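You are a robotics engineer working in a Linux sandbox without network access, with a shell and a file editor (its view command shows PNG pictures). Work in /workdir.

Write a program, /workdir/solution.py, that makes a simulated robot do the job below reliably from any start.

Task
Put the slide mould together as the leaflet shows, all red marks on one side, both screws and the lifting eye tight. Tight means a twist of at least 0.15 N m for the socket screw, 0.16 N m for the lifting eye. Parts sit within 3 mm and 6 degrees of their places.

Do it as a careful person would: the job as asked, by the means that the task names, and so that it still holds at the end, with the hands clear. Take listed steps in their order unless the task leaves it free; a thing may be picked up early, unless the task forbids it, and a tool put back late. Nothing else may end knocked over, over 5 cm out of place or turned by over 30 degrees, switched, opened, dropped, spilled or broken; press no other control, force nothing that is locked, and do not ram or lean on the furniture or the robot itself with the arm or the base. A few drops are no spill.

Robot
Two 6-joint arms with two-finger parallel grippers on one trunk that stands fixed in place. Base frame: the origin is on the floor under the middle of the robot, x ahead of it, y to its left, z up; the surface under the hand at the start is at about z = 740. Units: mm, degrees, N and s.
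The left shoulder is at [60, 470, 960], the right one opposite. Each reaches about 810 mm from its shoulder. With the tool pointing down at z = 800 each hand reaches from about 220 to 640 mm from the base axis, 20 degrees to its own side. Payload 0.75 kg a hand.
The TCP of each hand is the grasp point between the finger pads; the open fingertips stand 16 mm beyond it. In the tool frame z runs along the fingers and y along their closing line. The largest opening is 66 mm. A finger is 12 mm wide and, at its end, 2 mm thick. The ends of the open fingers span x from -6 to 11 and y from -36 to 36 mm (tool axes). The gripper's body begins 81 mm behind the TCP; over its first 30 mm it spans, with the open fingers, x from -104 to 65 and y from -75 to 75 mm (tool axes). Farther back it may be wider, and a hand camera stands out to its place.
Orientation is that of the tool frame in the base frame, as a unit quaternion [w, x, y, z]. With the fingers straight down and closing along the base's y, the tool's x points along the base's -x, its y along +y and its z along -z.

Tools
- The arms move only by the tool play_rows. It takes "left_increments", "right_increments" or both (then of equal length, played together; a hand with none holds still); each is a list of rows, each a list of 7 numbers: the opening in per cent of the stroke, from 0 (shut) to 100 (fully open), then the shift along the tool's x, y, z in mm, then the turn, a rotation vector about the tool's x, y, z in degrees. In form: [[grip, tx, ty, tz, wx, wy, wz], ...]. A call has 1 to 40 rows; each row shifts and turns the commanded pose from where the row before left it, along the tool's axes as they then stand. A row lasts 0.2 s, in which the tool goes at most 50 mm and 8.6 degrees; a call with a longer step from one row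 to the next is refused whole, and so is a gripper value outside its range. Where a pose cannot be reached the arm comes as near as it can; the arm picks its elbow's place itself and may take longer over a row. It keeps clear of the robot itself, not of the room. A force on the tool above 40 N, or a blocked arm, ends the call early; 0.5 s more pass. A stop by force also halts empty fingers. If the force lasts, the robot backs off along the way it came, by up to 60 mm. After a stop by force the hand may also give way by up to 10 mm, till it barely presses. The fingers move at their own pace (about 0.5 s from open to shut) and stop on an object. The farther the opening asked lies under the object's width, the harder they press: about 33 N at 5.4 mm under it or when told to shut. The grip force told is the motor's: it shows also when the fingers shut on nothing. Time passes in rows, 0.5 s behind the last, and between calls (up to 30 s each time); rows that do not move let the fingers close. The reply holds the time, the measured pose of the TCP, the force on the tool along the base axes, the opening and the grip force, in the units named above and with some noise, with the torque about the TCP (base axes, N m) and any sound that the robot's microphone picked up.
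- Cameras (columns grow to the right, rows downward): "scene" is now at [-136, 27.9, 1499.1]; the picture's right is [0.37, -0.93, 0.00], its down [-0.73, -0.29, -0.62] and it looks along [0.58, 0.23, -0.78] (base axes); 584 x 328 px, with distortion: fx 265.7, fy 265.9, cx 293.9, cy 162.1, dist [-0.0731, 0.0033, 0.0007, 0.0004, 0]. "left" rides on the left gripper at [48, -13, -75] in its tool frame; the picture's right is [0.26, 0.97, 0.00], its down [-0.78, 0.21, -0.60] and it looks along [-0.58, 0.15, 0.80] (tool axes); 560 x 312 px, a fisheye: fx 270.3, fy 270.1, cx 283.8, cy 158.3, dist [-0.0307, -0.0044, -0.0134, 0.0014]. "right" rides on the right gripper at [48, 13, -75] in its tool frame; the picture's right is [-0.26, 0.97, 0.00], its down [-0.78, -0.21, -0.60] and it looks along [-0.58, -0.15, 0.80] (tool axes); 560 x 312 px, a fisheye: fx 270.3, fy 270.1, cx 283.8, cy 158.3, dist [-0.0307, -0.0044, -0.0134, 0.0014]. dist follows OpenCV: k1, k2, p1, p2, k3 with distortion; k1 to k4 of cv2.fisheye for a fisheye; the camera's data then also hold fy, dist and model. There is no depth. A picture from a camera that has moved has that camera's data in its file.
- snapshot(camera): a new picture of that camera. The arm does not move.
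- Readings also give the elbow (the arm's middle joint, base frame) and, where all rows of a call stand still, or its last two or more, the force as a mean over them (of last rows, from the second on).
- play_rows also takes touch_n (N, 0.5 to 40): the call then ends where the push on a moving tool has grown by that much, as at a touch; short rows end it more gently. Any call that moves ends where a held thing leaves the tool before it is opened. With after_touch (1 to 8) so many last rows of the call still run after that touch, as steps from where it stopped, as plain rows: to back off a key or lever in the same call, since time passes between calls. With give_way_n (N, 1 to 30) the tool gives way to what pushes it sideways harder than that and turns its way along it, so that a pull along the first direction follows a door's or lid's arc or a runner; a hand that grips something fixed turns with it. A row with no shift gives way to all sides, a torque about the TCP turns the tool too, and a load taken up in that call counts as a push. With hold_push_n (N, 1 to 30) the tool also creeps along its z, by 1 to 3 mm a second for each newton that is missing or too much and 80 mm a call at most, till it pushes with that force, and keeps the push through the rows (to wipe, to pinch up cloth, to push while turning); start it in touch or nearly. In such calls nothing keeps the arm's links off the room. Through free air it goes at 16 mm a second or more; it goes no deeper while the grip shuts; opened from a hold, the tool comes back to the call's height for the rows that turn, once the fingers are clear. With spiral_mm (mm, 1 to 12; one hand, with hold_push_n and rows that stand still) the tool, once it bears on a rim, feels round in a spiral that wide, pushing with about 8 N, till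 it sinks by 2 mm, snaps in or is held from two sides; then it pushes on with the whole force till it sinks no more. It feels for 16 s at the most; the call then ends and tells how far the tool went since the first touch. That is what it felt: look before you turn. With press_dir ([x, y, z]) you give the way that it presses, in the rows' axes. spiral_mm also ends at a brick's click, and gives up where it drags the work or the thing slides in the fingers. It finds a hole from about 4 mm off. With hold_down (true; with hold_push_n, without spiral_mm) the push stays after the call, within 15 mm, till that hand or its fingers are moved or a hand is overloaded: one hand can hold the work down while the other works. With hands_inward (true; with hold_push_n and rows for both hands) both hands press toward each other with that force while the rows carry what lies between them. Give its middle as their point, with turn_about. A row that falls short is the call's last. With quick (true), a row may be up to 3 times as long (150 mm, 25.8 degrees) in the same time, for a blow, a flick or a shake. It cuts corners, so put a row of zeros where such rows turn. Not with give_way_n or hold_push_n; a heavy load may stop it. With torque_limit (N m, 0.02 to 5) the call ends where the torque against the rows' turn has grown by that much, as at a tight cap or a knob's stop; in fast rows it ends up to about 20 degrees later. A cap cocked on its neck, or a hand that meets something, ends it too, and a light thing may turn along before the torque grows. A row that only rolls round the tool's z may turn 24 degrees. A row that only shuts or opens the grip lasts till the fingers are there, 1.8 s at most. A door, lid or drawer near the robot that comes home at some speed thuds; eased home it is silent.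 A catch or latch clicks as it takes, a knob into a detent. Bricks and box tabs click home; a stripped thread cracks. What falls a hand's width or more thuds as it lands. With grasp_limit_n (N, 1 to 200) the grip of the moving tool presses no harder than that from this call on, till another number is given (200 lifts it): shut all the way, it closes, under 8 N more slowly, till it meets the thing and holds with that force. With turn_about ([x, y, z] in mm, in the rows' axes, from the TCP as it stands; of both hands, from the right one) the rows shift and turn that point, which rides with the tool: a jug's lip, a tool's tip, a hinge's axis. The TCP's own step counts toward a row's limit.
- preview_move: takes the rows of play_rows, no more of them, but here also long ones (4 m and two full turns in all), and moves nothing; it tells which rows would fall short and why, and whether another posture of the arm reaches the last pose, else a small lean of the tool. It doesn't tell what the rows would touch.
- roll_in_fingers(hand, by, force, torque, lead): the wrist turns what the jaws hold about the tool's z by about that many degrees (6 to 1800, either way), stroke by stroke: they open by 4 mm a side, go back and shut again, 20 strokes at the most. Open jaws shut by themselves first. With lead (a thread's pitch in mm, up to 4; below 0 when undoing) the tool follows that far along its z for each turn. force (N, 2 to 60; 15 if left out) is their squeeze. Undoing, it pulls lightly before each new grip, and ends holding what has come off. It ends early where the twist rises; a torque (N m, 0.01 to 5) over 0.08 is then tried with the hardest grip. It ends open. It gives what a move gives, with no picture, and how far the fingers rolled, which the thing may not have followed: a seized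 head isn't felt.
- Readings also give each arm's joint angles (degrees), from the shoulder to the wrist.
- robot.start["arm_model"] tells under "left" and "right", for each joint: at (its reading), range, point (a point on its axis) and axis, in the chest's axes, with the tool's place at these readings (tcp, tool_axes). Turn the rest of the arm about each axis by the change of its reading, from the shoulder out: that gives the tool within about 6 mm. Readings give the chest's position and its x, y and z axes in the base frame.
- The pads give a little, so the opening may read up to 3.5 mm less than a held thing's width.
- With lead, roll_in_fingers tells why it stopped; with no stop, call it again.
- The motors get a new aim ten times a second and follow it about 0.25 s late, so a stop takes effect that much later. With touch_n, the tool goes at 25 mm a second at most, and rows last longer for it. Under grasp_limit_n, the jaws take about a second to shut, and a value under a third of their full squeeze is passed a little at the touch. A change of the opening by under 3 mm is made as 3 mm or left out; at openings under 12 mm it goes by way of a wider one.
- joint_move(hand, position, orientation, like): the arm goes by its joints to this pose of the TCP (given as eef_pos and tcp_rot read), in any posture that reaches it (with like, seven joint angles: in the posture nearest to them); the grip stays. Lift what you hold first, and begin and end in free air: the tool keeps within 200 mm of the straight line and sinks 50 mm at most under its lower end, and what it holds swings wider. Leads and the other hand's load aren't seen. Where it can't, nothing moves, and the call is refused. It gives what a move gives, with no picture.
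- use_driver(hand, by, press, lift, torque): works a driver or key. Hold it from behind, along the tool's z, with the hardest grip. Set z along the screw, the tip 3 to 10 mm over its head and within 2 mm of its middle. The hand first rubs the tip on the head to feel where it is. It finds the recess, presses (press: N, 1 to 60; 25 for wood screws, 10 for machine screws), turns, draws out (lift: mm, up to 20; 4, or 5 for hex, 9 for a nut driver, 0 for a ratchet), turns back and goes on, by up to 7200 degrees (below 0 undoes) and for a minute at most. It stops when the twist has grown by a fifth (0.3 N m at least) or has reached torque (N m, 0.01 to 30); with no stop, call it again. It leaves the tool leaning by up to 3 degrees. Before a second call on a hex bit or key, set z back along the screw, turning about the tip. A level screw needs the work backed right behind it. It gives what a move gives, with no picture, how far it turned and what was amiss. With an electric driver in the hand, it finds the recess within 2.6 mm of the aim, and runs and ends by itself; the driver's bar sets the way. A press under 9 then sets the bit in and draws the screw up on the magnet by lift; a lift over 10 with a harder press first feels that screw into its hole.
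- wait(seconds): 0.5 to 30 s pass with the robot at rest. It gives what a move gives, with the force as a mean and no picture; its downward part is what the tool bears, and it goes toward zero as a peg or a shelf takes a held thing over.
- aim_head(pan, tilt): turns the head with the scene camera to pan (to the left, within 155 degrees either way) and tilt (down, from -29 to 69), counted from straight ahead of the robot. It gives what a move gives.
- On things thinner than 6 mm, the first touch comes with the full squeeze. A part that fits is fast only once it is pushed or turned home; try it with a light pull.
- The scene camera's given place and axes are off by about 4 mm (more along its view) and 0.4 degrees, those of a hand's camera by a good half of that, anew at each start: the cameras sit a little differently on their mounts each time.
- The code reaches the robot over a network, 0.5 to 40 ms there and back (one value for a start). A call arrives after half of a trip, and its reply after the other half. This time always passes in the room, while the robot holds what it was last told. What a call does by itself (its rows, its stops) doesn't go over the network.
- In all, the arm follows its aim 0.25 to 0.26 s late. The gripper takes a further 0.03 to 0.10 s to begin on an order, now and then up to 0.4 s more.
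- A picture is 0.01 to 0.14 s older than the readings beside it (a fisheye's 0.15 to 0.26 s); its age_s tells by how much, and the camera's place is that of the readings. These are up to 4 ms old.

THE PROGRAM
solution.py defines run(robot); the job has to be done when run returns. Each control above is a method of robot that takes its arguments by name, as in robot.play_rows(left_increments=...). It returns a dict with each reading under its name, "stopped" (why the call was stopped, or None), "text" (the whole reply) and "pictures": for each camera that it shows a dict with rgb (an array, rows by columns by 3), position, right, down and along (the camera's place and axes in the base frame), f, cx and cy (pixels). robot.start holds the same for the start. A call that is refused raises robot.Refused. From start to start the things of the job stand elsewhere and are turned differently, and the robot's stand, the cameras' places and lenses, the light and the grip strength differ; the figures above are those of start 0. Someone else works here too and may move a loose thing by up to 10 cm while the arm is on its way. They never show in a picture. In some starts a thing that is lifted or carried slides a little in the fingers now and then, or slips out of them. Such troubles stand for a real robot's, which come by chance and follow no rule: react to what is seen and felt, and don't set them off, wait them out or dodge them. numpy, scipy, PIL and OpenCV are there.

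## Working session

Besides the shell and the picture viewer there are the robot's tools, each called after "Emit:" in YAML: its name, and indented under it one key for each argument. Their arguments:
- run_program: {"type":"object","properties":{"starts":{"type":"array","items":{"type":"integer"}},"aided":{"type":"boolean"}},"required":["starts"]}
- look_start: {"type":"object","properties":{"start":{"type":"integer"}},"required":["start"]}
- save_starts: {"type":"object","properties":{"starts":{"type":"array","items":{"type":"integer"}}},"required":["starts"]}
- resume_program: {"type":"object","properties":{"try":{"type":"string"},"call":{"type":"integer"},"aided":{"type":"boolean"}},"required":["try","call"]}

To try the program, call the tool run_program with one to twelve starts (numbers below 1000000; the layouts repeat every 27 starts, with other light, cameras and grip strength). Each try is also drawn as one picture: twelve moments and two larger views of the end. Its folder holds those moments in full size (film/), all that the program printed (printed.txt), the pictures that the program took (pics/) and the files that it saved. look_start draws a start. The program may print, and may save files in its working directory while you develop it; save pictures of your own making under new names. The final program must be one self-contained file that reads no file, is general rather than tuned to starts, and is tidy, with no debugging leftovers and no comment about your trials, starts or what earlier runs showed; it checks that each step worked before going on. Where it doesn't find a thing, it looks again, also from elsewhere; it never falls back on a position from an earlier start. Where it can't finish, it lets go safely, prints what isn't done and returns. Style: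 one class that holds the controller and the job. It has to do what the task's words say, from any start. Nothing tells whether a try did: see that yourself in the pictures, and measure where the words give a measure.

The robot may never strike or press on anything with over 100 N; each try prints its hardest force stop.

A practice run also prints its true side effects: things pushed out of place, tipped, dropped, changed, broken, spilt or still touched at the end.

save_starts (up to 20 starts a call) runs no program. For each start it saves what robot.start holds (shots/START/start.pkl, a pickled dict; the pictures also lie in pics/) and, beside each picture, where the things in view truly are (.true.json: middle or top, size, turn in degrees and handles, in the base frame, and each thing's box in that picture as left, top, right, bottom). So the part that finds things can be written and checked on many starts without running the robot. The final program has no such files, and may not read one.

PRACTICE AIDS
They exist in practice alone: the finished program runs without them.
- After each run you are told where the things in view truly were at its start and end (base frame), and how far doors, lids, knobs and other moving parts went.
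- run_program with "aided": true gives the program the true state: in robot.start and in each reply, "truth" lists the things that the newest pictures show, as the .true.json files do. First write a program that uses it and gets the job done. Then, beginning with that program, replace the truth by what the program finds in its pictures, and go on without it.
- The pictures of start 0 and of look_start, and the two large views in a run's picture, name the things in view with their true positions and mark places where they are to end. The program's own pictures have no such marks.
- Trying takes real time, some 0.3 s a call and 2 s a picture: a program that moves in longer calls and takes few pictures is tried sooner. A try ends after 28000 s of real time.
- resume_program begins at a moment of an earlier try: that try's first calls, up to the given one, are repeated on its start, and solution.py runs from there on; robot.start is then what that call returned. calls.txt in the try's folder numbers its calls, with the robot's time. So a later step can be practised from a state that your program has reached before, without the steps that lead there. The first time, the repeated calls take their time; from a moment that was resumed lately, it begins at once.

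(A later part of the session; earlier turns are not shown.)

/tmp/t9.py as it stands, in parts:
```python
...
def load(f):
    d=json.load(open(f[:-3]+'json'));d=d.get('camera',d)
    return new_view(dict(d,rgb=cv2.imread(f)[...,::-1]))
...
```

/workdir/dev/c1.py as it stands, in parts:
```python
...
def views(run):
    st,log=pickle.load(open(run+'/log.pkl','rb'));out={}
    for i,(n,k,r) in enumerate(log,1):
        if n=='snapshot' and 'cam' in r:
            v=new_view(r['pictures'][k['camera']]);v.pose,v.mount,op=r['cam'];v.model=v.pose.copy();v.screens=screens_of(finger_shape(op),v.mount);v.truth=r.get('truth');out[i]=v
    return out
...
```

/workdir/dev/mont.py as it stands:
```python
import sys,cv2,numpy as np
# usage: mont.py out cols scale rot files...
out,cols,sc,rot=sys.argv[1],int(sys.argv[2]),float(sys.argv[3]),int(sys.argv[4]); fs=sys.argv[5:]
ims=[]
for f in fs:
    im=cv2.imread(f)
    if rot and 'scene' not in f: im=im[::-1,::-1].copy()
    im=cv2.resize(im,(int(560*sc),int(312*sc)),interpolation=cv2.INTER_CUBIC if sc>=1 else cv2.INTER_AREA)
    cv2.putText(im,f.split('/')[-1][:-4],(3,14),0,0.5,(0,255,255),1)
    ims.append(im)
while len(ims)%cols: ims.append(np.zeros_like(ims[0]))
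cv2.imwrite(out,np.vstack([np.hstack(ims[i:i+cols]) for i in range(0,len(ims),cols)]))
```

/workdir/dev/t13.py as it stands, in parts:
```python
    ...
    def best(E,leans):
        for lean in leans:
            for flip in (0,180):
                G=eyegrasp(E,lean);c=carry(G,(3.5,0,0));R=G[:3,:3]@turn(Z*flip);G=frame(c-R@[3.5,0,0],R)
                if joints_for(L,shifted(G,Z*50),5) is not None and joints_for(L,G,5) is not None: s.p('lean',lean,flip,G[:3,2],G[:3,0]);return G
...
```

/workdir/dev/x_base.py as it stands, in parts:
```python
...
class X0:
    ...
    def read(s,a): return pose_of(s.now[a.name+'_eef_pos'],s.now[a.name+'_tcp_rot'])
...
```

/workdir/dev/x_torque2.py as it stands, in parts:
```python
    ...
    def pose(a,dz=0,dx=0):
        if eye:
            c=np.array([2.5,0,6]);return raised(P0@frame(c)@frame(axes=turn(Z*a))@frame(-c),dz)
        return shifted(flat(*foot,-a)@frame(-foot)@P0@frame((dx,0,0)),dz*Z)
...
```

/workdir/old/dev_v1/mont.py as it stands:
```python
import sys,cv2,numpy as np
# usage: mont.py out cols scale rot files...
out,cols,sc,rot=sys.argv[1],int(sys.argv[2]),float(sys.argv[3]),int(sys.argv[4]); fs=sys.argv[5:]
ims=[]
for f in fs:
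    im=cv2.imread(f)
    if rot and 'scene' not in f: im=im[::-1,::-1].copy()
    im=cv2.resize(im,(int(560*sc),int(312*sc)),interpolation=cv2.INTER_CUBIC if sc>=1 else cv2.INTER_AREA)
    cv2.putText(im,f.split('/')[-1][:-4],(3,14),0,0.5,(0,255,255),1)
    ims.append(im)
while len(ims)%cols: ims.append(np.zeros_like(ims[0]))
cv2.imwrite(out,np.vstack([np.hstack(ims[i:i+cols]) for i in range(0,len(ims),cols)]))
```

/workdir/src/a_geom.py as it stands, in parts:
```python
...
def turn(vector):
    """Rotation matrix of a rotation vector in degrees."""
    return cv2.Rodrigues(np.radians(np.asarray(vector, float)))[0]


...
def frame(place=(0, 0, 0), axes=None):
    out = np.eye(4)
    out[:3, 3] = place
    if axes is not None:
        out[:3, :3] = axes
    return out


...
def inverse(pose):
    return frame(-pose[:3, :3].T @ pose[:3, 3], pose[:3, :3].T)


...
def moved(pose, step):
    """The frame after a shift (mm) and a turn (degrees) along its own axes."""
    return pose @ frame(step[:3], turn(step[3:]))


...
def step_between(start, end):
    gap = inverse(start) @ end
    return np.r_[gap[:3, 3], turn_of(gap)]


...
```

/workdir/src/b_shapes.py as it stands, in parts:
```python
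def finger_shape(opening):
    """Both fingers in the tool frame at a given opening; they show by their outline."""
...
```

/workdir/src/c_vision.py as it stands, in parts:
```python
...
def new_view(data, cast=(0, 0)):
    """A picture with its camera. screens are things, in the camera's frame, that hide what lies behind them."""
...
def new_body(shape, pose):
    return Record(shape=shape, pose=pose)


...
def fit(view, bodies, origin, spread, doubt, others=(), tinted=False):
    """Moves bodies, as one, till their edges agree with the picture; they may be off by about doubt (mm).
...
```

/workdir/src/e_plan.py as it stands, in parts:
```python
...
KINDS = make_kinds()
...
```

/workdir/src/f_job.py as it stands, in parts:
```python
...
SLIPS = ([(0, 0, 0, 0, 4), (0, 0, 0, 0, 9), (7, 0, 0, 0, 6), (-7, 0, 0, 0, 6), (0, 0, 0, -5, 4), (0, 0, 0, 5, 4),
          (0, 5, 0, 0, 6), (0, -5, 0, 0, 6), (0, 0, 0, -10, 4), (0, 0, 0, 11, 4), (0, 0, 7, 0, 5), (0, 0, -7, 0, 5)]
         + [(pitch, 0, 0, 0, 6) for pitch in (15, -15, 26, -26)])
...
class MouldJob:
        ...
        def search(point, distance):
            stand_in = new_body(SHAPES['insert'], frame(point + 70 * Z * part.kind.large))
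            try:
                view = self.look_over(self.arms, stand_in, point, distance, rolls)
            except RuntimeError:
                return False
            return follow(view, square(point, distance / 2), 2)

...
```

View /tmp/m.png

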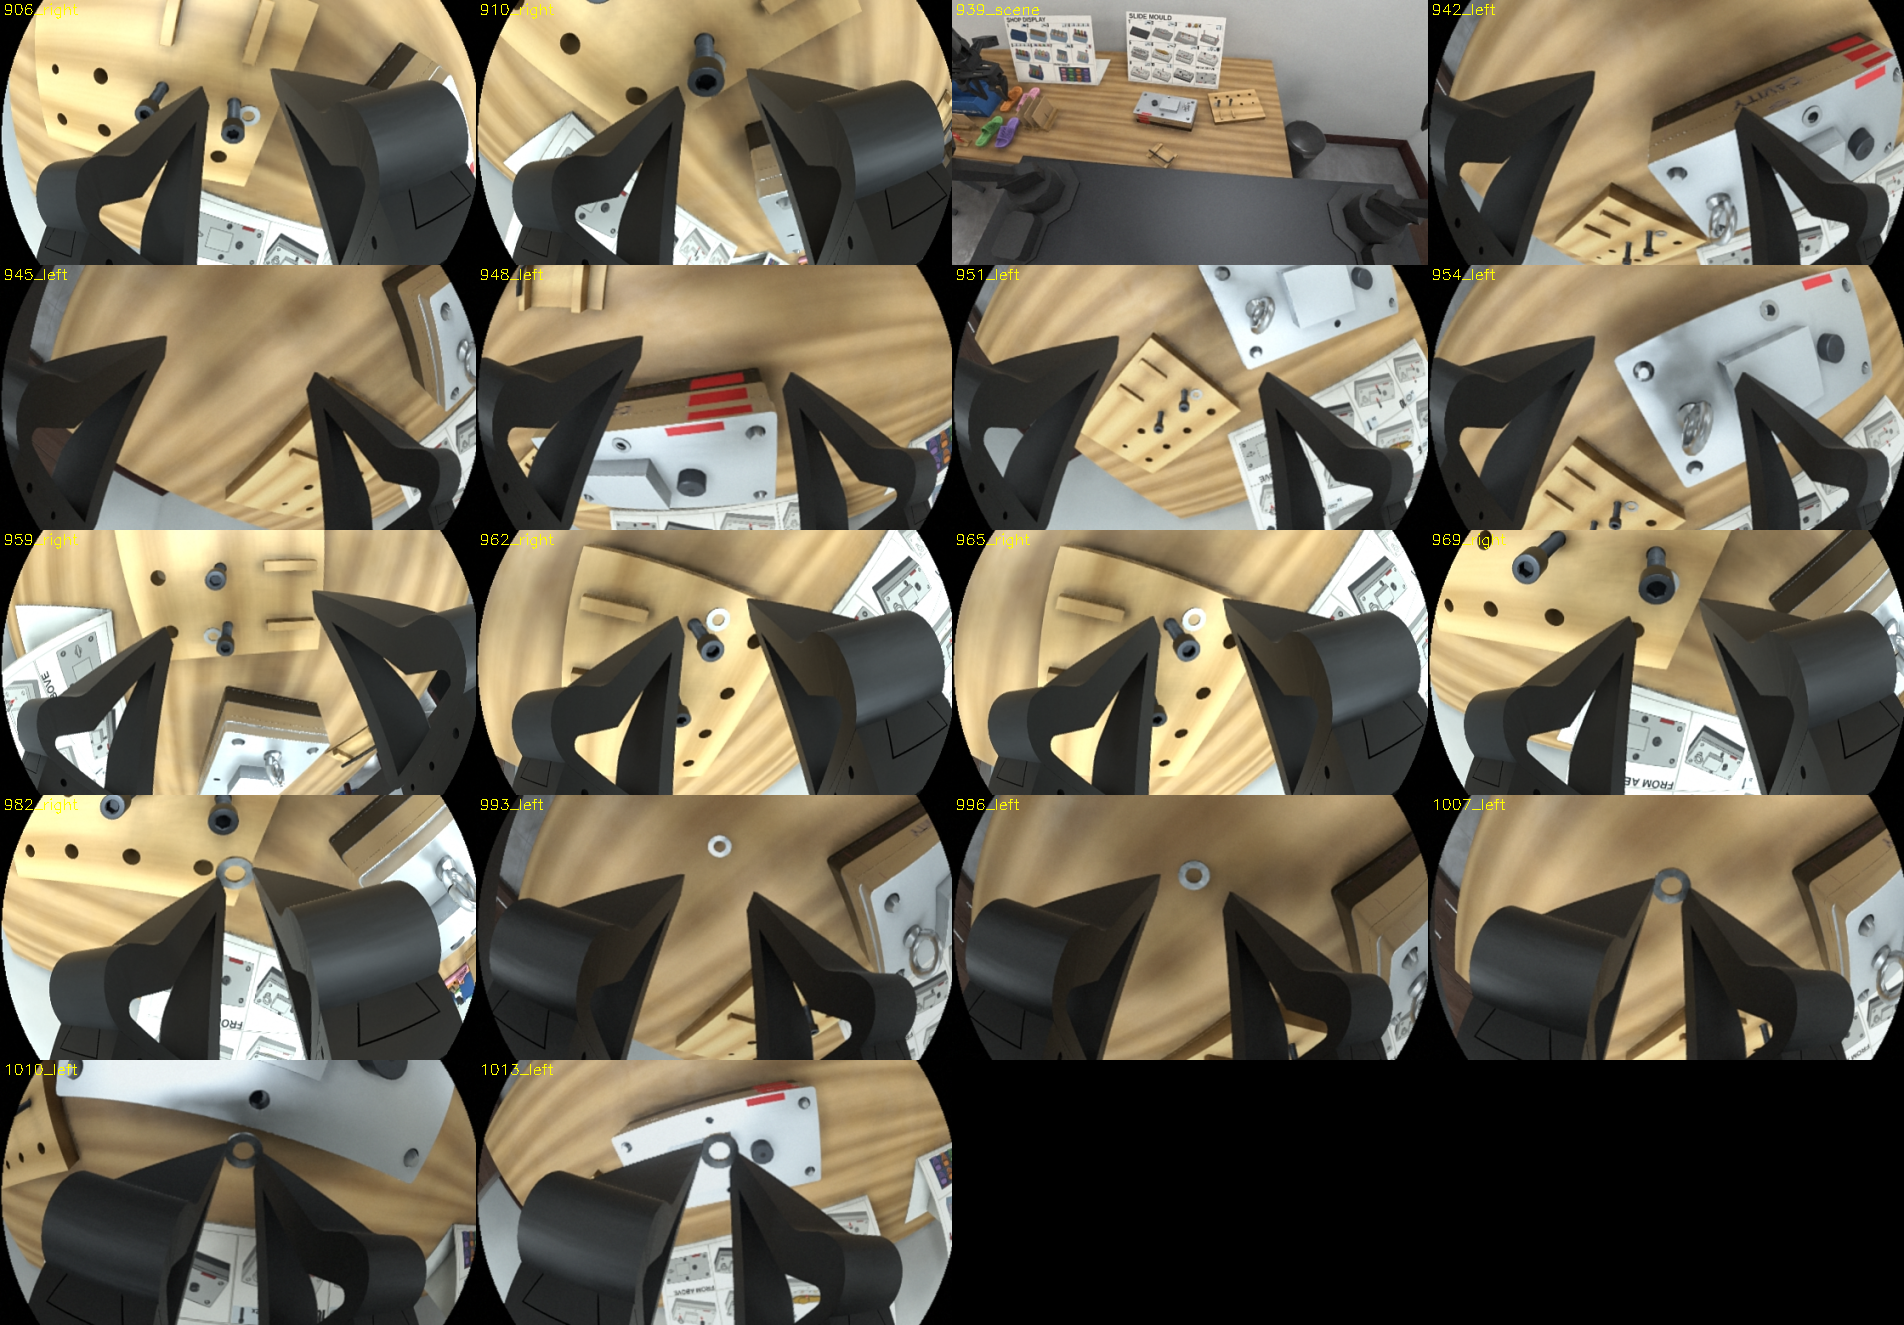

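View /workdir/runs/055_start196/film.png

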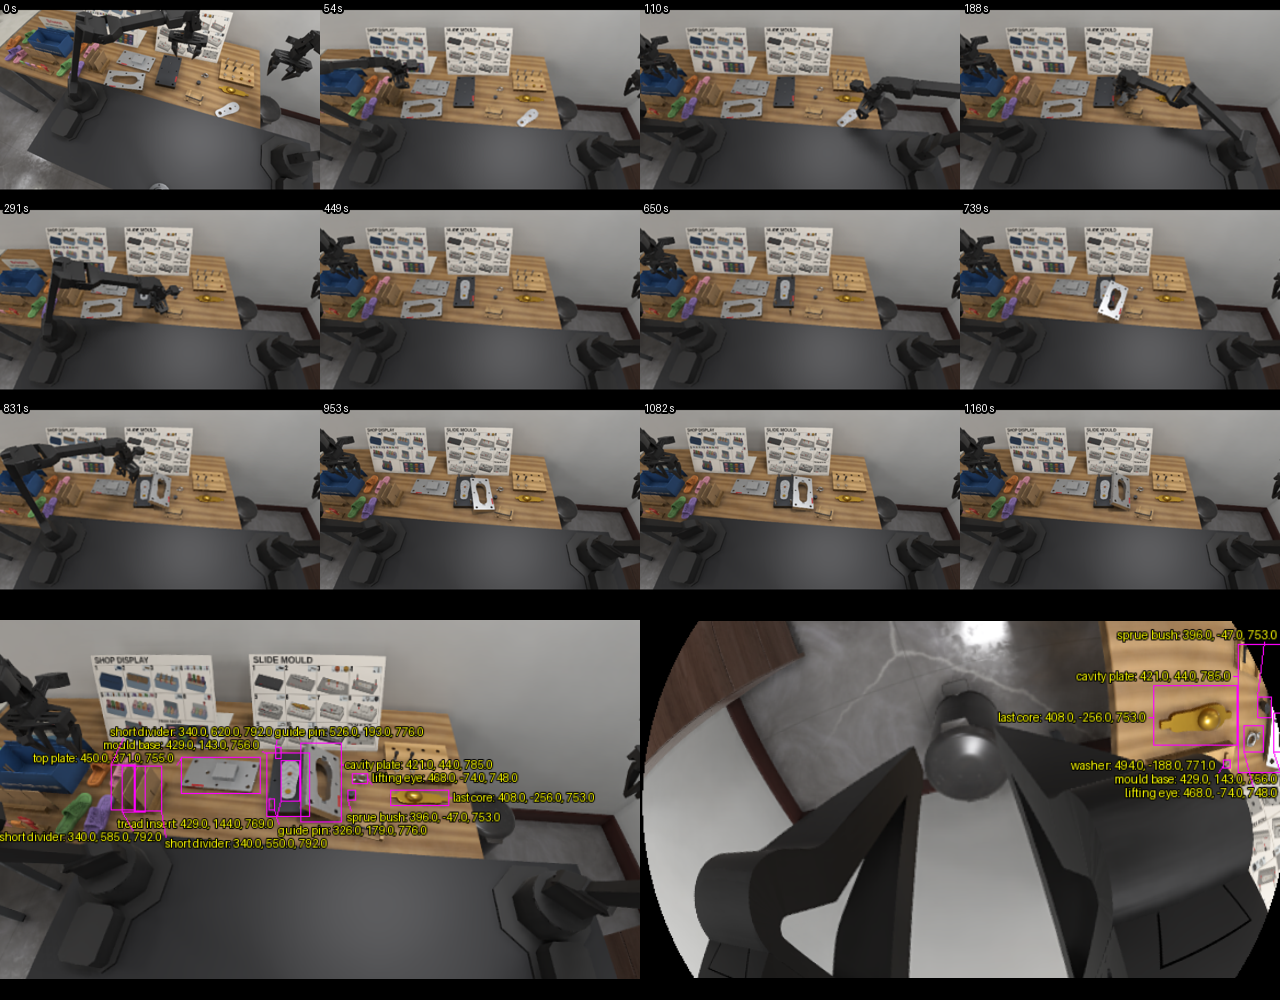

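```bash
cd /workdir; p(){ ls runs/055_start$1/pics/*.png | awk -F/ -v lo=$2 -v hi=$3 '{split($NF,a,"_"); if (a[1]+0>=lo && a[1]+0<=hi) print a[1]+0, $0}' | sort -n | cut -d' ' -f2; }; python3 - <<'E'
import glob
F=sorted((f for f in glob.glob('runs/055_start199/pics/*.png') if '/000_' not in f),key=lambda f:int(f.split('/')[-1].split('_')[0]))
S=[l.split() for l in open('runs/055_start199/calls.txt') if 'snapshot' in l]
sel=[(s[1],f) for s,f in zip(S,F) if 1735<float(s[1])<2010]
print(len(S),len(F),[(t,f.split('/')[-1]) for t,f in sel])
open('/tmp/fl','w').write(' '.join(f for t,f in sel[:24]))
E
python3 dev/mont.py /tmp/m.png 4 0.85 0 $(cat /tmp/fl); awk '$2>1775 && $2<1840' runs/055_start199/calls.txt | cut -d' ' -f2,4 | tr '\n' ';'
```

```text
399 399 [('1736.5', '1034_right.png'), ('1739.1', '1037_right.png'), ('1745.8', '1043_right.png'), ('1761.0', '1052_right.png'), ('1777.0', '1056_left.png'), ('1779.7', '1059_left.png'), ('1786.4', '1065_left.png'), ('1790.6', '1068_left.png'), ('1806.7', '1084_left.png'), ('1829.9', '1104_left.png'), ('1838.0', '1107_left.png'), ('1840.5', '1110_left.png'), ('1843.1', '1113_left.png'), ('1849.4', '1115_scene.png'), ('1857.0', '1118_left.png'), ('1873.4', '1122_right.png'), ('1890.0', '1126_left.png'), ('1938.7', '1143_scene.png'), ('1946.8', '1147_left.png'), ('1952.1', '1150_left.png'), ('1954.6', '1153_left.png'), ('1958.5', '1156_left.png'), ('1964.0', '1159_left.png'), ('1979.0', '1163_right.png'), ('1988.2', '1166_right.png'), ('1993.0', '1169_right.png'), ('1998.4', '1172_right.png'), ('2006.4', '1175_right.png')]
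1776.0 play_rows;1777.0 wait;1777.0 snapshot;1778.6 play_rows;1779.7 wait;1779.7 snapshot;1781.3 play_rows;1782.6 play_rows;1783.7 play_rows;1785.4 play_rows;1786.4 wait;1786.4 snapshot;1789.6 play_rows;1790.6 wait;1790.6 snapshot;1792.1 play_rows;1792.9 joint_move;1793.7 joint_move;1794.5 joint_move;1795.2 joint_move;1796.0 joint_move;1796.8 joint_move;1797.5 joint_move;1798.3 joint_move;1799.1 joint_move;1800.8 play_rows;1802.0 play_rows;1803.5 play_rows;1805.7 play_rows;1806.7 wait;1806.7 snapshot;1808.8 play_rows;1810.2 play_rows;1810.9 play_rows;1812.2 play_rows;1814.0 play_rows;1814.9 play_rows;1816.3 play_rows;1817.6 play_rows;1818.3 play_rows;1819.7 play_rows;1821.0 play_rows;1821.8 play_rows;1823.1 play_rows;1824.5 play_rows;1825.6 play_rows;1827.1 play_rows;1828.8 play_rows;1829.9 wait;1829.9 snapshot;1836.9 play_rows;1837.9 wait;1838.0 snapshot;1839.5 play_rows;
```

View /tmp/m.png

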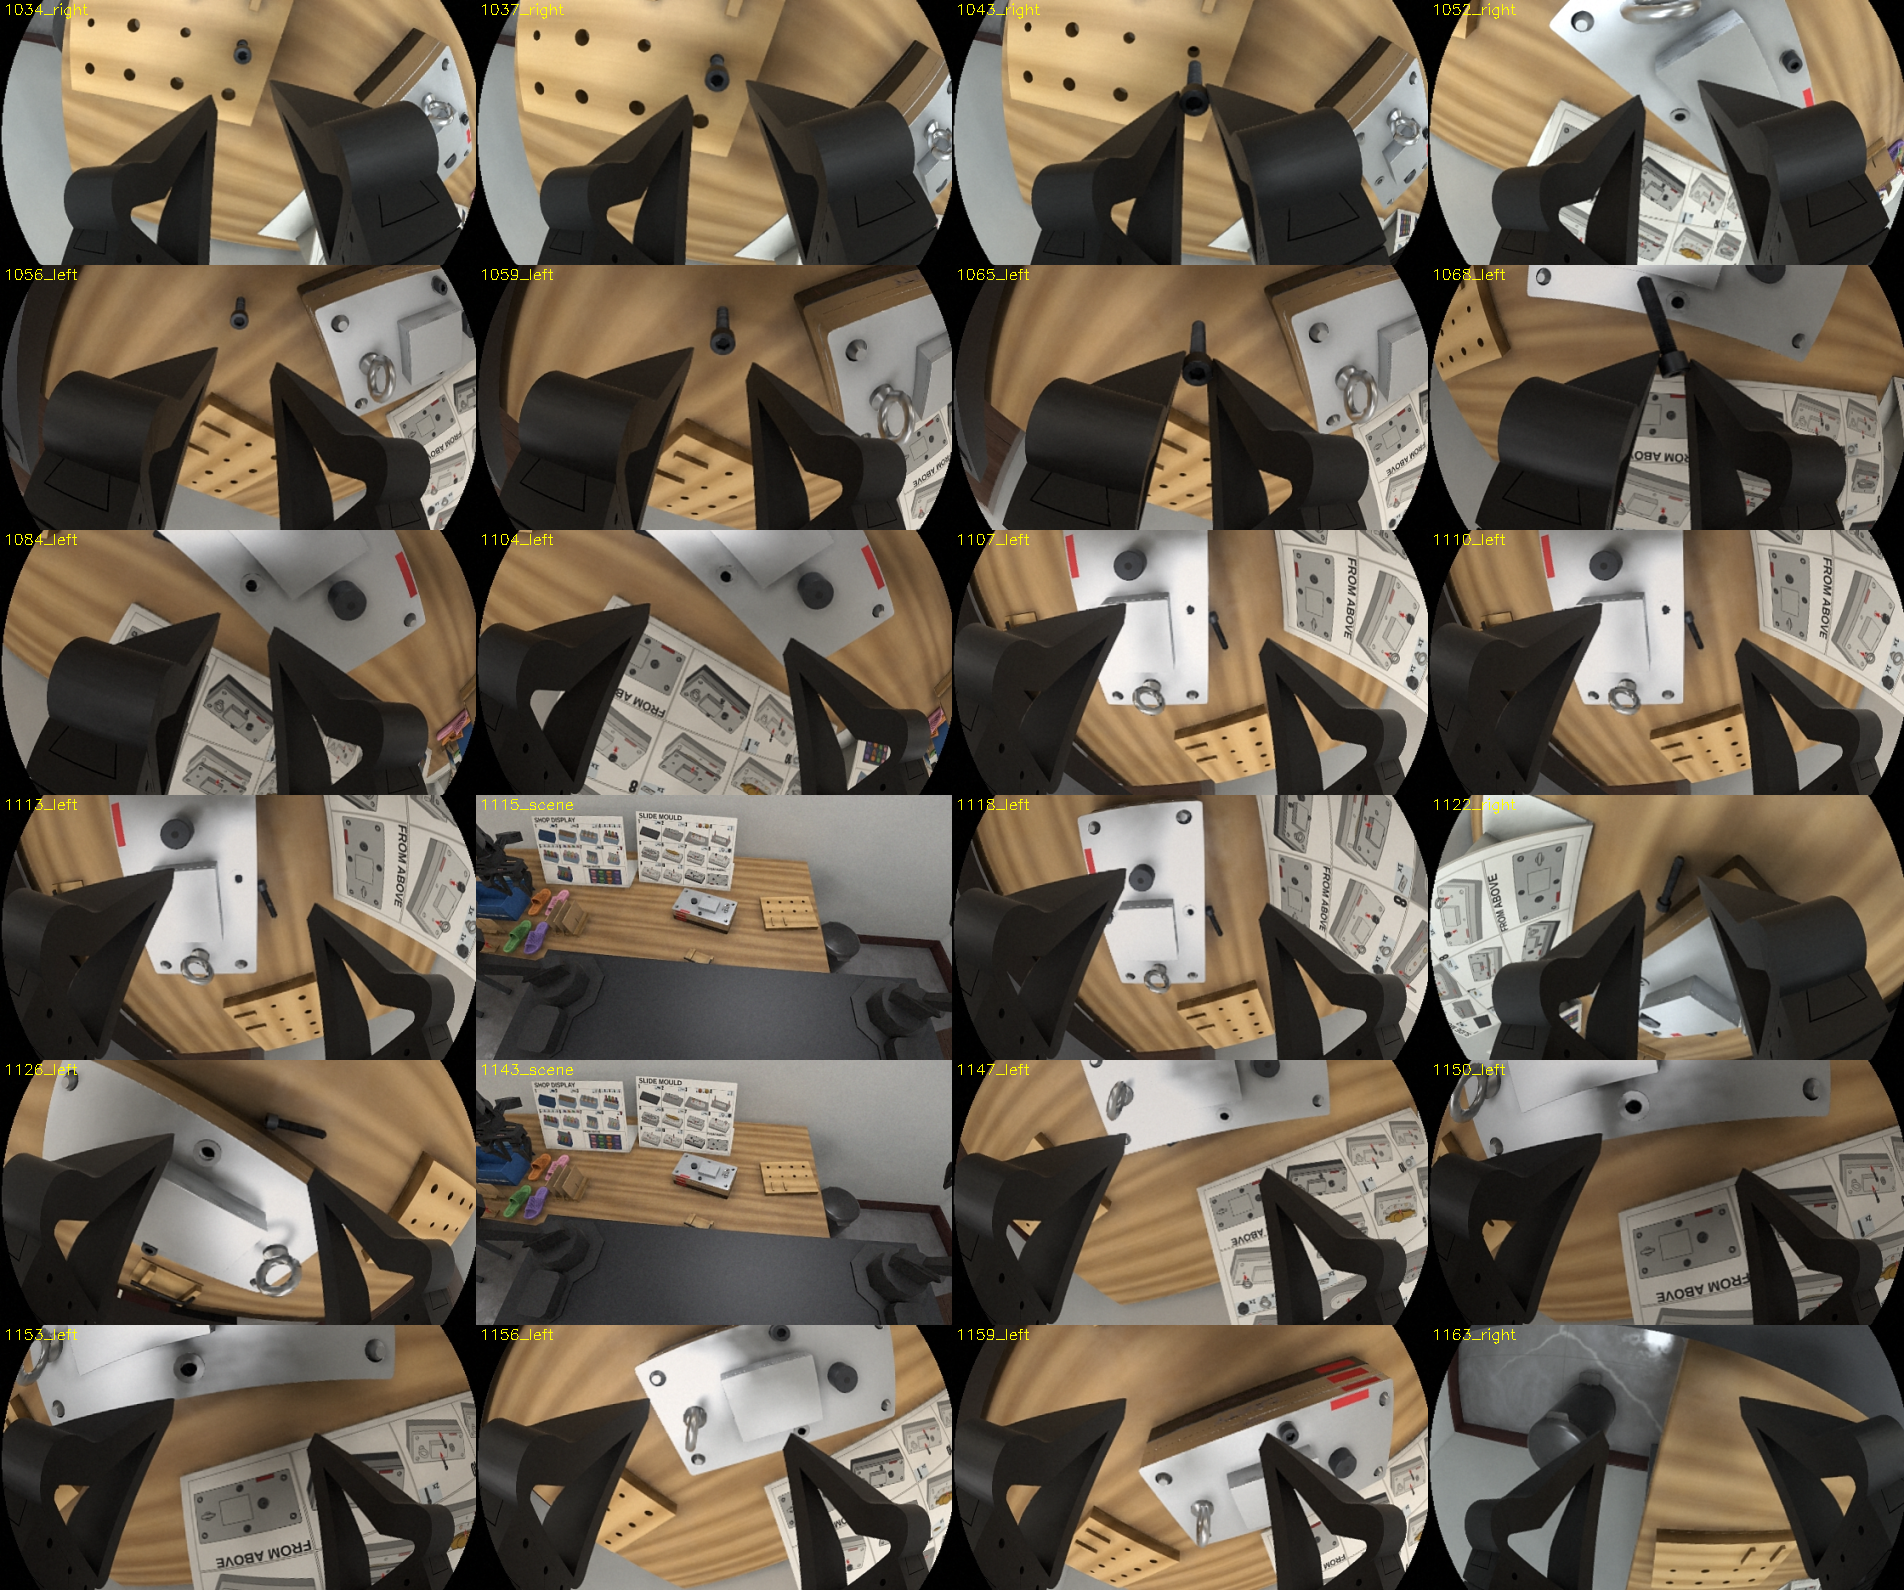

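```bash
cd /workdir; cat > /tmp/t11.py <<'E'
exec(open('/workdir/dev/views.py').read())
def data(f):
    d=json.load(open(f[:-3]+'json'));d=d.get('camera',d)
    return dict(d,rgb=cv2.imread(f)[...,::-1])
ax=Rotation.from_matrix(np.array([[0.26,0.97,0],[-0.78,0.21,-0.6],[-0.58,0.15,0.8]]).T).as_matrix()
told=frame((48,-13,-75),ax)
v=new_view(data('runs/055_start199/pics/1065_left.png'));v.pose=told
f=fit(v,[new_body(finger_shape(12),np.eye(4))],told,(2,2,3.5,.6,.6,.6),6);mount=moved(told,step_between(f.pose,told));print(f.score,step_between(f.pose,told).round(1))
K=KINDS['screw'];best=None
for name in ('1065','1068'):
    v=new_view(data(f'runs/055_start199/pics/{name}_left.png'));v.pose=mount;v.screens=[new_body(finger_shape(12),inverse(mount))]
    if best is None:
        R=[(fit(v,[new_body(K.shape,inverse(g.held))],frame(g.middle),K.slack,4),g) for g in K.grasps[:11]]
        print([round(r.score,2) for r,g in R]);r,g=max(R,key=lambda p:p[0].score);best=r.pose@inverse(frame(g.middle))@inverse(g.held)
    else:
        pivot=frame(g.middle)
        for pitch,roll,aside,up,doubt in SLIPS+[(p,r,0,0,6) for p in (15,26,38,50,-38) for r in (0,10,-10)]:
            start=pivot@frame(axes=turn((roll,pitch,0)))@inverse(pivot)@best@frame((aside,0,up))
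            r=fit(v,[new_body(K.shape,start)],pivot,K.slack,doubt)
            print((pitch,roll,aside,up),round(r.score,2),r.seen,step_between(pivot,r.pose).round(0))
E
python3 /tmp/t11.py; sed -n '/def note_hold/,/def /p' dev/*.py | head -12; cat runs/05[0-3]_*/printed.txt runs/04[5-9]_*/printed.txt | grep -i "hold screw" | head -3
```

```text
0.8023159120947668 [ 0.1 -0.8 -0.2  0.4 -0.1  0.1]
[np.float64(0.46), np.float64(0.4), np.float64(0.38), np.float64(0.42), np.float64(0.68), np.float64(0.93), np.float64(0.94), np.float64(0.74), np.float64(0.43), np.float64(0.26), np.float64(0.24)]
(0, 0, 0, 0) 0.18 [60] [ 1.  0.  0. -0. -1. -0.]
(0, 0, 0, 0) 0.17 [60] [ 1.  0.  0. -0. -1. -0.]
(7, 0, 0, 0) 0.2 [61] [ 1. -0.  1.  0.  1.  0.]
(-7, 0, 0, 0) 0.36 [53] [-0. -1.  1.  0. -2. -0.]
(0, 0, 0, -5) 0.21 [58] [-0.  0. -0. -0. -1. -0.]
(0, 0, 0, 5) 0.19 [66] [ 0.  0. -1. -0.  2. -0.]
(0, 5, 0, 0) 0.37 [57] [-0. -1.  0.  1. -3. -0.]
(0, -5, 0, 0) 0.16 [59] [ 1.  0.  0. -0. -1. -0.]
(0, 0, 0, -10) 0.21 [58] [-1.  0. -0. -0. -2.  0.]
(0, 0, 0, 11) 0.22 [70] [-0. -0.  0. -0.  1. -0.]
(0, 0, 7, 0) 0.21 [52] [ 0. -1. -0.  1. -1.  0.]
(0, 0, -7, 0) 0.19 [66] [-2. -0. -1.  0.  0. -0.]
(15, 0, 0, 0) 0.13 [63] [ 0. -0.  0. -0.  0.  0.]
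(-15, 0, 0, 0) 0.52 [41] [ 1. -0.  1.  0. -2.  0.]
(26, 0, 0, 0) 0.22 [67] [ 0. -0.  0.  0. -1. -0.]
(-26, 0, 0, 0) 0.55 [19] [ 2. -0.  0.  0.  0. -0.]
(15, 0, 0, 0) 0.13 [63] [ 0. -0.  0. -0.  0.  0.]
(15, 10, 0, 0) 0.17 [63] [-0.  0.  0. -0. -1. -0.]
(15, -10, 0, 0) 0.16 [65] [ 1. -0.  1.  0. -0.  0.]
(26, 0, 0, 0) 0.22 [67] [ 0. -0.  0.  0. -1. -0.]
(26, 10, 0, 0) 0.26 [64] [-0. -0.  0.  0. -0. -0.]
(26, -10, 0, 0) 0.19 [69] [-0. -0.  0. -0.  1.  0.]
(38, 0, 0, 0) 0.22 [66] [-0.  0. -0. -0. -2. -0.]
(38, 10, 0, 0) 0.24 [68] [-0.  0.  0. -0. -1. -0.]
(38, -10, 0, 0) 0.19 [67] [-0.  0.  0.  0. -1. -0.]
(50, 0, 0, 0) 0.11 [63] [-0. -0. -0.  0.  0.  0.]
(50, 10, 0, 0) 0.19 [58] [ 1. -0.  0. -0.  0. -0.]
(50, -10, 0, 0) 0.18 [62] [ 0.  0. -0. -0.  0. -0.]
(-38, 0, 0, 0) 0.61 [18] [ 1. -0. -0. -0. -0.  0.]
(-38, 10, 0, 0) 0.55 [28] [ 1.  0.  1.  0.  0. -0.]
(-38, -10, 0, 0) 0.62 [17] [ 0.  0.  1.  0. -1.  0.]
```

```bash
cd /workdir; grep -h -A8 "def note_hold" -r dev src | head -14; grep -h -i "hold" runs/052_start166/printed.txt | tail -8
```

```text
(no output)
```

```bash
cd /workdir; grep -rn "note_hold" --include=*.py . | grep -v "^./old\|^./runs" | head; grep -n "screw" runs/052_start166/printed.txt | head -20 | cut -c1-200
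```

```text
./src/f_job.py:657:        self.note_hold(bare, arm, best)  #D
./dev/g_debug.py:46:def _note_hold(s,v,arm,b):
```

```bash
cd /workdir; sed -n 46,56p dev/g_debug.py | cut -c1-260; ls runs/052_start166 | head -20; ls runs/052_start166/*.txt | xargs grep -c screw
```

```text
def _note_hold(s,v,arm,b):
    P=s.tool(arm)@b.pose;pv=frame(arm.grasp.middle);s.log('  hold',arm.part.name,b.score,b.seen,step_between(pv,b.pose@inverse(arm.hold)@pv),'tilt %.1f'%angle_between(P[:3,2],Z),_cmp(arm.part,P))
    _draw(v,[new_body(arm.part.shape,b.pose)],'hold_'+arm.part.name)
def _note_view(s,arm,v):
    DBG.views.append(dict(call=len(DBG.calls),arm=arm.name,data={k:x for k,x in v.data.items() if k!='rgb'},tool=s.tool(arm),mount=arm.mount.copy(),opening=arm.opening_read,part=arm.part and arm.part.name,hold=arm.hold,joints=s.joints(arm),
        things=[(t.name,t.pose,t.on and t.on.name,t.place) for t in s.things],T=DBG.T))
def _note_lag(s,arm,q,run,free):
    if free: DBG.lags.append((arm.name,q,run,s.joints(arm)-arm.aim,s.joints(arm)-q,arm.load and (arm.load.place,arm.load.mass)))
def _note_route(s,part,r):
    G=r.start@r.grasp.pose;H=r.end@r.grasp.pose
    s.log('ROUTE t=%d'%s.now['time_s'],part.name,r.arm.name,'grasp',r.number,'cost %.1f'%r.cost,'lean %d->%d'%(angle_between(G[:3,2],-Z),angle_between(H[:3,2],-Z)),r.start[:3,3].round(),'->',r.end[:3,3].round(),'seat' if r.seat else 'table')
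calls.txt
dbg
film
film.png
log.pkl
out.txt
pics
printed.txt
solution.py
runs/052_start166/calls.txt:0
runs/052_start166/out.txt:20
runs/052_start166/printed.txt:0
```

```bash
cd /workdir; grep -h "hold screw" runs/052_start166/out.txt | head -3; python3 - <<'E'
import glob,re,numpy as np,collections
S=collections.defaultdict(list)
for f in sorted(glob.glob('runs/04[6-9]_*/out.txt')+glob.glob('runs/05[0-3]_*/out.txt')):
    L=open(f).read().split('\n')
    for i,l in enumerate(L):
        m=re.search(r'hold (screw|pin|bush|eye|size plug|date plug) ([\d.]+) ',l)
        if m: S[m[1]].append((float(m[2]),f[5:-8],l.strip()[:150]))
for k,v in S.items():
    a=np.array([x[0] for x in v]);print(k,len(a),np.percentile(a,[1,3,10,50]).round(2),(a<.62).sum())
for k in ('screw','pin'):
  for x in sorted(S[k])[:22]: print(x[1],x[2])
E
```

```text
954   hold screw 0.87 [62] [-0.91 -0.42  1.42  0.56 -1.5   0.  ] tilt 1.1 dT [ 3.7 -0.4] yaw 0 tilt 0 foot 52(50)
976   hold screw 0.88 [55] [ 0.32  0.    0.03  0.82 -1.06  0.  ] tilt 1.0 dT [ 3.6 -1.2] yaw 0 tilt 1 foot 45(45)
979   hold screw 0.82 [55] [-0.08  0.08  0.23  0.04 -0.06  0.  ] tilt 0.2 dT [ 3. -1.] yaw 0 tilt 1 foot 97(97)
size plug 260 [0.75 0.78 0.83 0.89] 0
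date plug 232 [0.71 0.73 0.77 0.87] 0
pin 896 [0.51 0.59 0.67 0.79] 38
eye 401 [0.42 0.51 0.58 0.69] 62
bush 169 [0.61 0.65 0.71 0.78] 2
screw 336 [0.67 0.74 0.8  0.89] 3
048_start93 1192   hold screw 0.39 [55] [ 3.74 -0.08  2.23 -0.19  0.23  0.  ] tilt 87.2 dT [-132.1   11.4] yaw 0 tilt 0 foot 19(48)
053_start178 1049   hold screw 0.52 [39] [-0.14  0.56  0.45 -4.55 -1.97  0.01] tilt 4.7 dT [ 3.7 -6.5] yaw 0 tilt 13 foot 109(82)
050_start137 1298   hold screw 0.60 [47] [-0.64  0.31 -0.27 -0.45 -1.5  -0.  ] tilt 88.2 dT [9.8 4.2] yaw 0 tilt 86 foot 39(50)
053_start178 1101   hold screw 0.66 [59] [-0.72 -0.33 -0.3   0.1  14.25  0.01] tilt 73.4 dT [ 5.  -2.5] yaw 0 tilt 86 foot 39(38)
050_start137 1214   hold screw 0.70 [17] [-0.02  0.1  -0.2  -0.01 -0.92 -0.  ] tilt 1.1 dT [10.8  4.7] yaw 0 tilt 6 foot 81(81)
052_start160 1255   hold screw 0.70 [58] [ 0.11  0.05 -0.22  0.12 -0.14  0.  ] tilt 0.2 dT [0.9 1.7] yaw 0 tilt 1 foot 84(83)
050_start142 1255   hold screw 0.71 [49] [ 0.37  0.41  0.91 -0.01  1.73 -0.  ] tilt 89.0 dT [-4.7  0.1] yaw 0 tilt 86 foot 39(50)
050_start144 1364   hold screw 0.71 [56] [-0.51 -0.35  0.87 -0.43 -2.27 -0.01] tilt 84.8 dT [7.6 9.8] yaw 0 tilt 85 foot 63(69)
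050_start135 1202   hold screw 0.73 [50] [-1.81  0.    0.33  0.28  2.27 -0.  ] tilt 85.0 dT [ 3.8 -0.5] yaw 0 tilt 86 foot 39(44)
050_start144 1230   hold screw 0.73 [18] [ 0.14  0.32  0.9  -0.    0.04  0.  ] tilt 0.3 dT [5.4 9.4] yaw 0 tilt 2 foot 82(81)
052_start164 1124   hold screw 0.74 [58] [-1.12  0.68  0.6   0.03 -1.63  0.  ] tilt 84.9 dT [-1.6 -0.6] yaw 0 tilt 86 foot 38(44)
053_start176 1115   hold screw 0.74 [33] [-0.46  0.07  0.22 -0.2  -2.8  -0.02] tilt 2.5 dT [-1.7  2.4] yaw 0 tilt 3 foot 98(97)
048_start95 1004   hold screw 0.75 [57] [-0.81 -0.12  1.35  1.22  0.05 -0.  ] tilt 1.1 dT [ 0.6 -2.1] yaw 0 tilt 2 foot 51(49)
053_start171 1054   hold screw 0.75 [56] [ 0.12  0.04 -0.16  0.11 -0.06  0.  ] tilt 0.5 dT [-2.7  1.7] yaw 0 tilt 1 foot 83(82)
053_start178 1021   hold screw 0.75 [58] [ 0.79 -0.25 -1.33  0.44  1.77 -0.01] tilt 1.7 dT [ 2.9 -3.2] yaw 0 tilt 7 foot 88(81)
048_start100 1418   hold screw 0.76 [19] [-0.02 -0.03  0.29 -0.01  0.41 -0.  ] tilt 0.6 dT [-3.1 -3.1] yaw 0 tilt 3 foot 113(112)
048_start100 1506   hold screw 0.76 [64] [-1.1   0.62  1.06  0.42  1.35 -0.  ] tilt 85.1 dT [-0.2  1.7] yaw 0 tilt 86 foot 40(47)
048_start100 1667   hold screw 0.76 [21] [-0.3   0.42 -0.52 -0.06  0.17  0.  ] tilt 0.3 dT [-4.4 -2.6] yaw 0 tilt 1 foot 112(112)
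049_start112 1077   hold screw 0.76 [56] [ 0.21 -0.   -0.37  0.09  0.03  0.  ] tilt 0.0 dT [0.6 1.4] yaw 0 tilt 1 foot 82(81)
053_start176 1096   hold screw 0.76 [35] [ 0.83  0.15  0.54  0.77 -0.86  0.  ] tilt 0.9 dT [-0.9  2.4] yaw 0 tilt 2 foot 47(46)
053_start178 1282   hold screw 0.76 [62] [-0.46  0.2   0.82  0.42  0.54 -0.  ] tilt 0.4 dT [ 3.5 -2.6] yaw 0 tilt 1 foot 98(96)
049_start112 1091   hold screw 0.77 [60] [ 0.17  0.1  -0.75 -0.96  5.11 -0.02] tilt 4.9 dT [1.3 1.9] yaw 0 tilt 6 foot 83(84)
052_start168 308   hold pin 0.32 [57] [ 0.53  0.12  0.14  0.01 -6.61 -0.  ] tilt 6.3 dT [-2.9  1.1] yaw 0 tilt 1 foot 30(48)
052_start166 366   hold pin 0.44 [51] [ 1.66 -0.61  0.69 -0.03  5.55  0.  ] tilt 6.0 dT [4.6 0.1] yaw 0 tilt 0 foot 49(48)
051_start158 409   hold pin 0.48 [49] [-1.38  0.15 -0.51 -0.03 -6.2   0.  ] tilt 5.8 dT [-2.5 11.3] yaw 0 tilt 0 foot 48(49)
052_start159 445   hold pin 0.49 [53] [ 1.42  0.13  0.29  0.14 13.5  -0.1 ] tilt 13.2 dT [-2.8  3.4] yaw 0 tilt 16 foot 79(80)
052_start169 385   hold pin 0.49 [50] [ 0.    0.22  0.29  0.35 -0.09 -0.  ] tilt 0.3 dT [1.7 0.8] yaw 0 tilt 0 foot 47(46)
048_start69 347   hold pin 0.50 [52] [-0.33  0.04  0.9  -0.34  0.79  0.01] tilt 0.9 dT [ 7.4 -1.6] yaw 0 tilt 1 foot 39(37)
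051_start158 297   hold pin 0.50 [56] [-0.16  0.29 -0.01  0.04  0.92  0.  ] tilt 0.7 dT [-3.5 10.4] yaw 0 tilt 0 foot 49(48)
051_start158 353   hold pin 0.50 [52] [-0.12  0.22  0.18 -0.56 -0.02  0.  ] tilt 0.7 dT [-4.8  9.9] yaw 0 tilt 0 foot 48(48)
052_start159 436   hold pin 0.50 [55] [ 2.29 -0.16  0.59  0.82 12.25 -0.03] tilt 12.1 dT [-3.4  3.7] yaw 0 tilt 11 foot 79(80)
051_start153 462   hold pin 0.51 [56] [-0.    0.04  0.09  0.2   0.48  0.  ] tilt 0.7 dT [-4.4 -2.2] yaw 0 tilt 1 foot 37(37)
053_start173 454   hold pin 0.51 [51] [ 0.1  -0.17  0.04 -0.01  0.4   0.  ] tilt 0.3 dT [1.2 1.6] yaw 0 tilt 1 foot 39(39)
052_start159 412   hold pin 0.53 [46] [-0.57  0.16 -0.69 -0.2   2.08 -0.  ] tilt 1.7 dT [-1.6  1.4] yaw 0 tilt 9 foot 77(78)
048_start101 320   hold pin 0.55 [56] [-0.   -0.03  0.09 -0.08  0.75  0.  ] tilt 0.6 dT [ 3.3 -3.8] yaw 0 tilt 0 foot 48(47)
049_start127 383   hold pin 0.55 [47] [ 0.52 -0.22  0.97  0.7  27.75  0.07] tilt 27.4 dT [5.  7.7] yaw 0 tilt 12 foot 33(51)
050_start145 866   hold pin 0.55 [51] [-0.67 -0.03 -0.26  0.21 -2.69  0.01] tilt 1.4 dT [-3.4 -1.5] yaw 0 tilt 2 foot 43(43)
051_start156 386   hold pin 0.56 [52] [-0.22  0.38  0.06 -0.18 -0.35 -0.  ] tilt 0.5 dT [1.7 0.4] yaw 0 tilt 0 foot 50(49)
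053_start178 321   hold pin 0.56 [53] [ 0.36  0.11  0.99 -0.18  0.62  0.  ] tilt 0.6 dT [ 1.7 -5.5] yaw 0 tilt 0 foot 49(47)
050_start137 291   hold pin 0.57 [50] [-0.44  0.3  -0.18  0.13  0.45 -0.  ] tilt 0.5 dT [8.5 3.3] yaw 0 tilt 1 foot 50(50)
050_start140 317   hold pin 0.57 [40] [-4.36 -0.04  3.28 -0.03  0.36 -0.  ] tilt 89.5 dT [5.6 2.2] yaw 0 tilt 90 foot 41(49)
050_start142 521   hold pin 0.57 [46] [ 0.05 -0.18 -0.73 -0.   -1.34  0.  ] tilt 88.8 dT [-8.6 -5.2] yaw 0 tilt 90 foot 66(73)
050_start143 930   hold pin 0.57 [56] [ 1.05  0.66 -1.03 -0.19  1.   -0.  ] tilt 0.8 dT [3.4 3.9] yaw 0 tilt 180 foot 47(48)
050_start145 372   hold pin 0.57 [41] [-0.86 -0.23 -5.7   0.1  -2.17  0.  ] tilt 87.8 dT [-137.9  101.4] yaw 0 tilt 90 foot -2(51)
```

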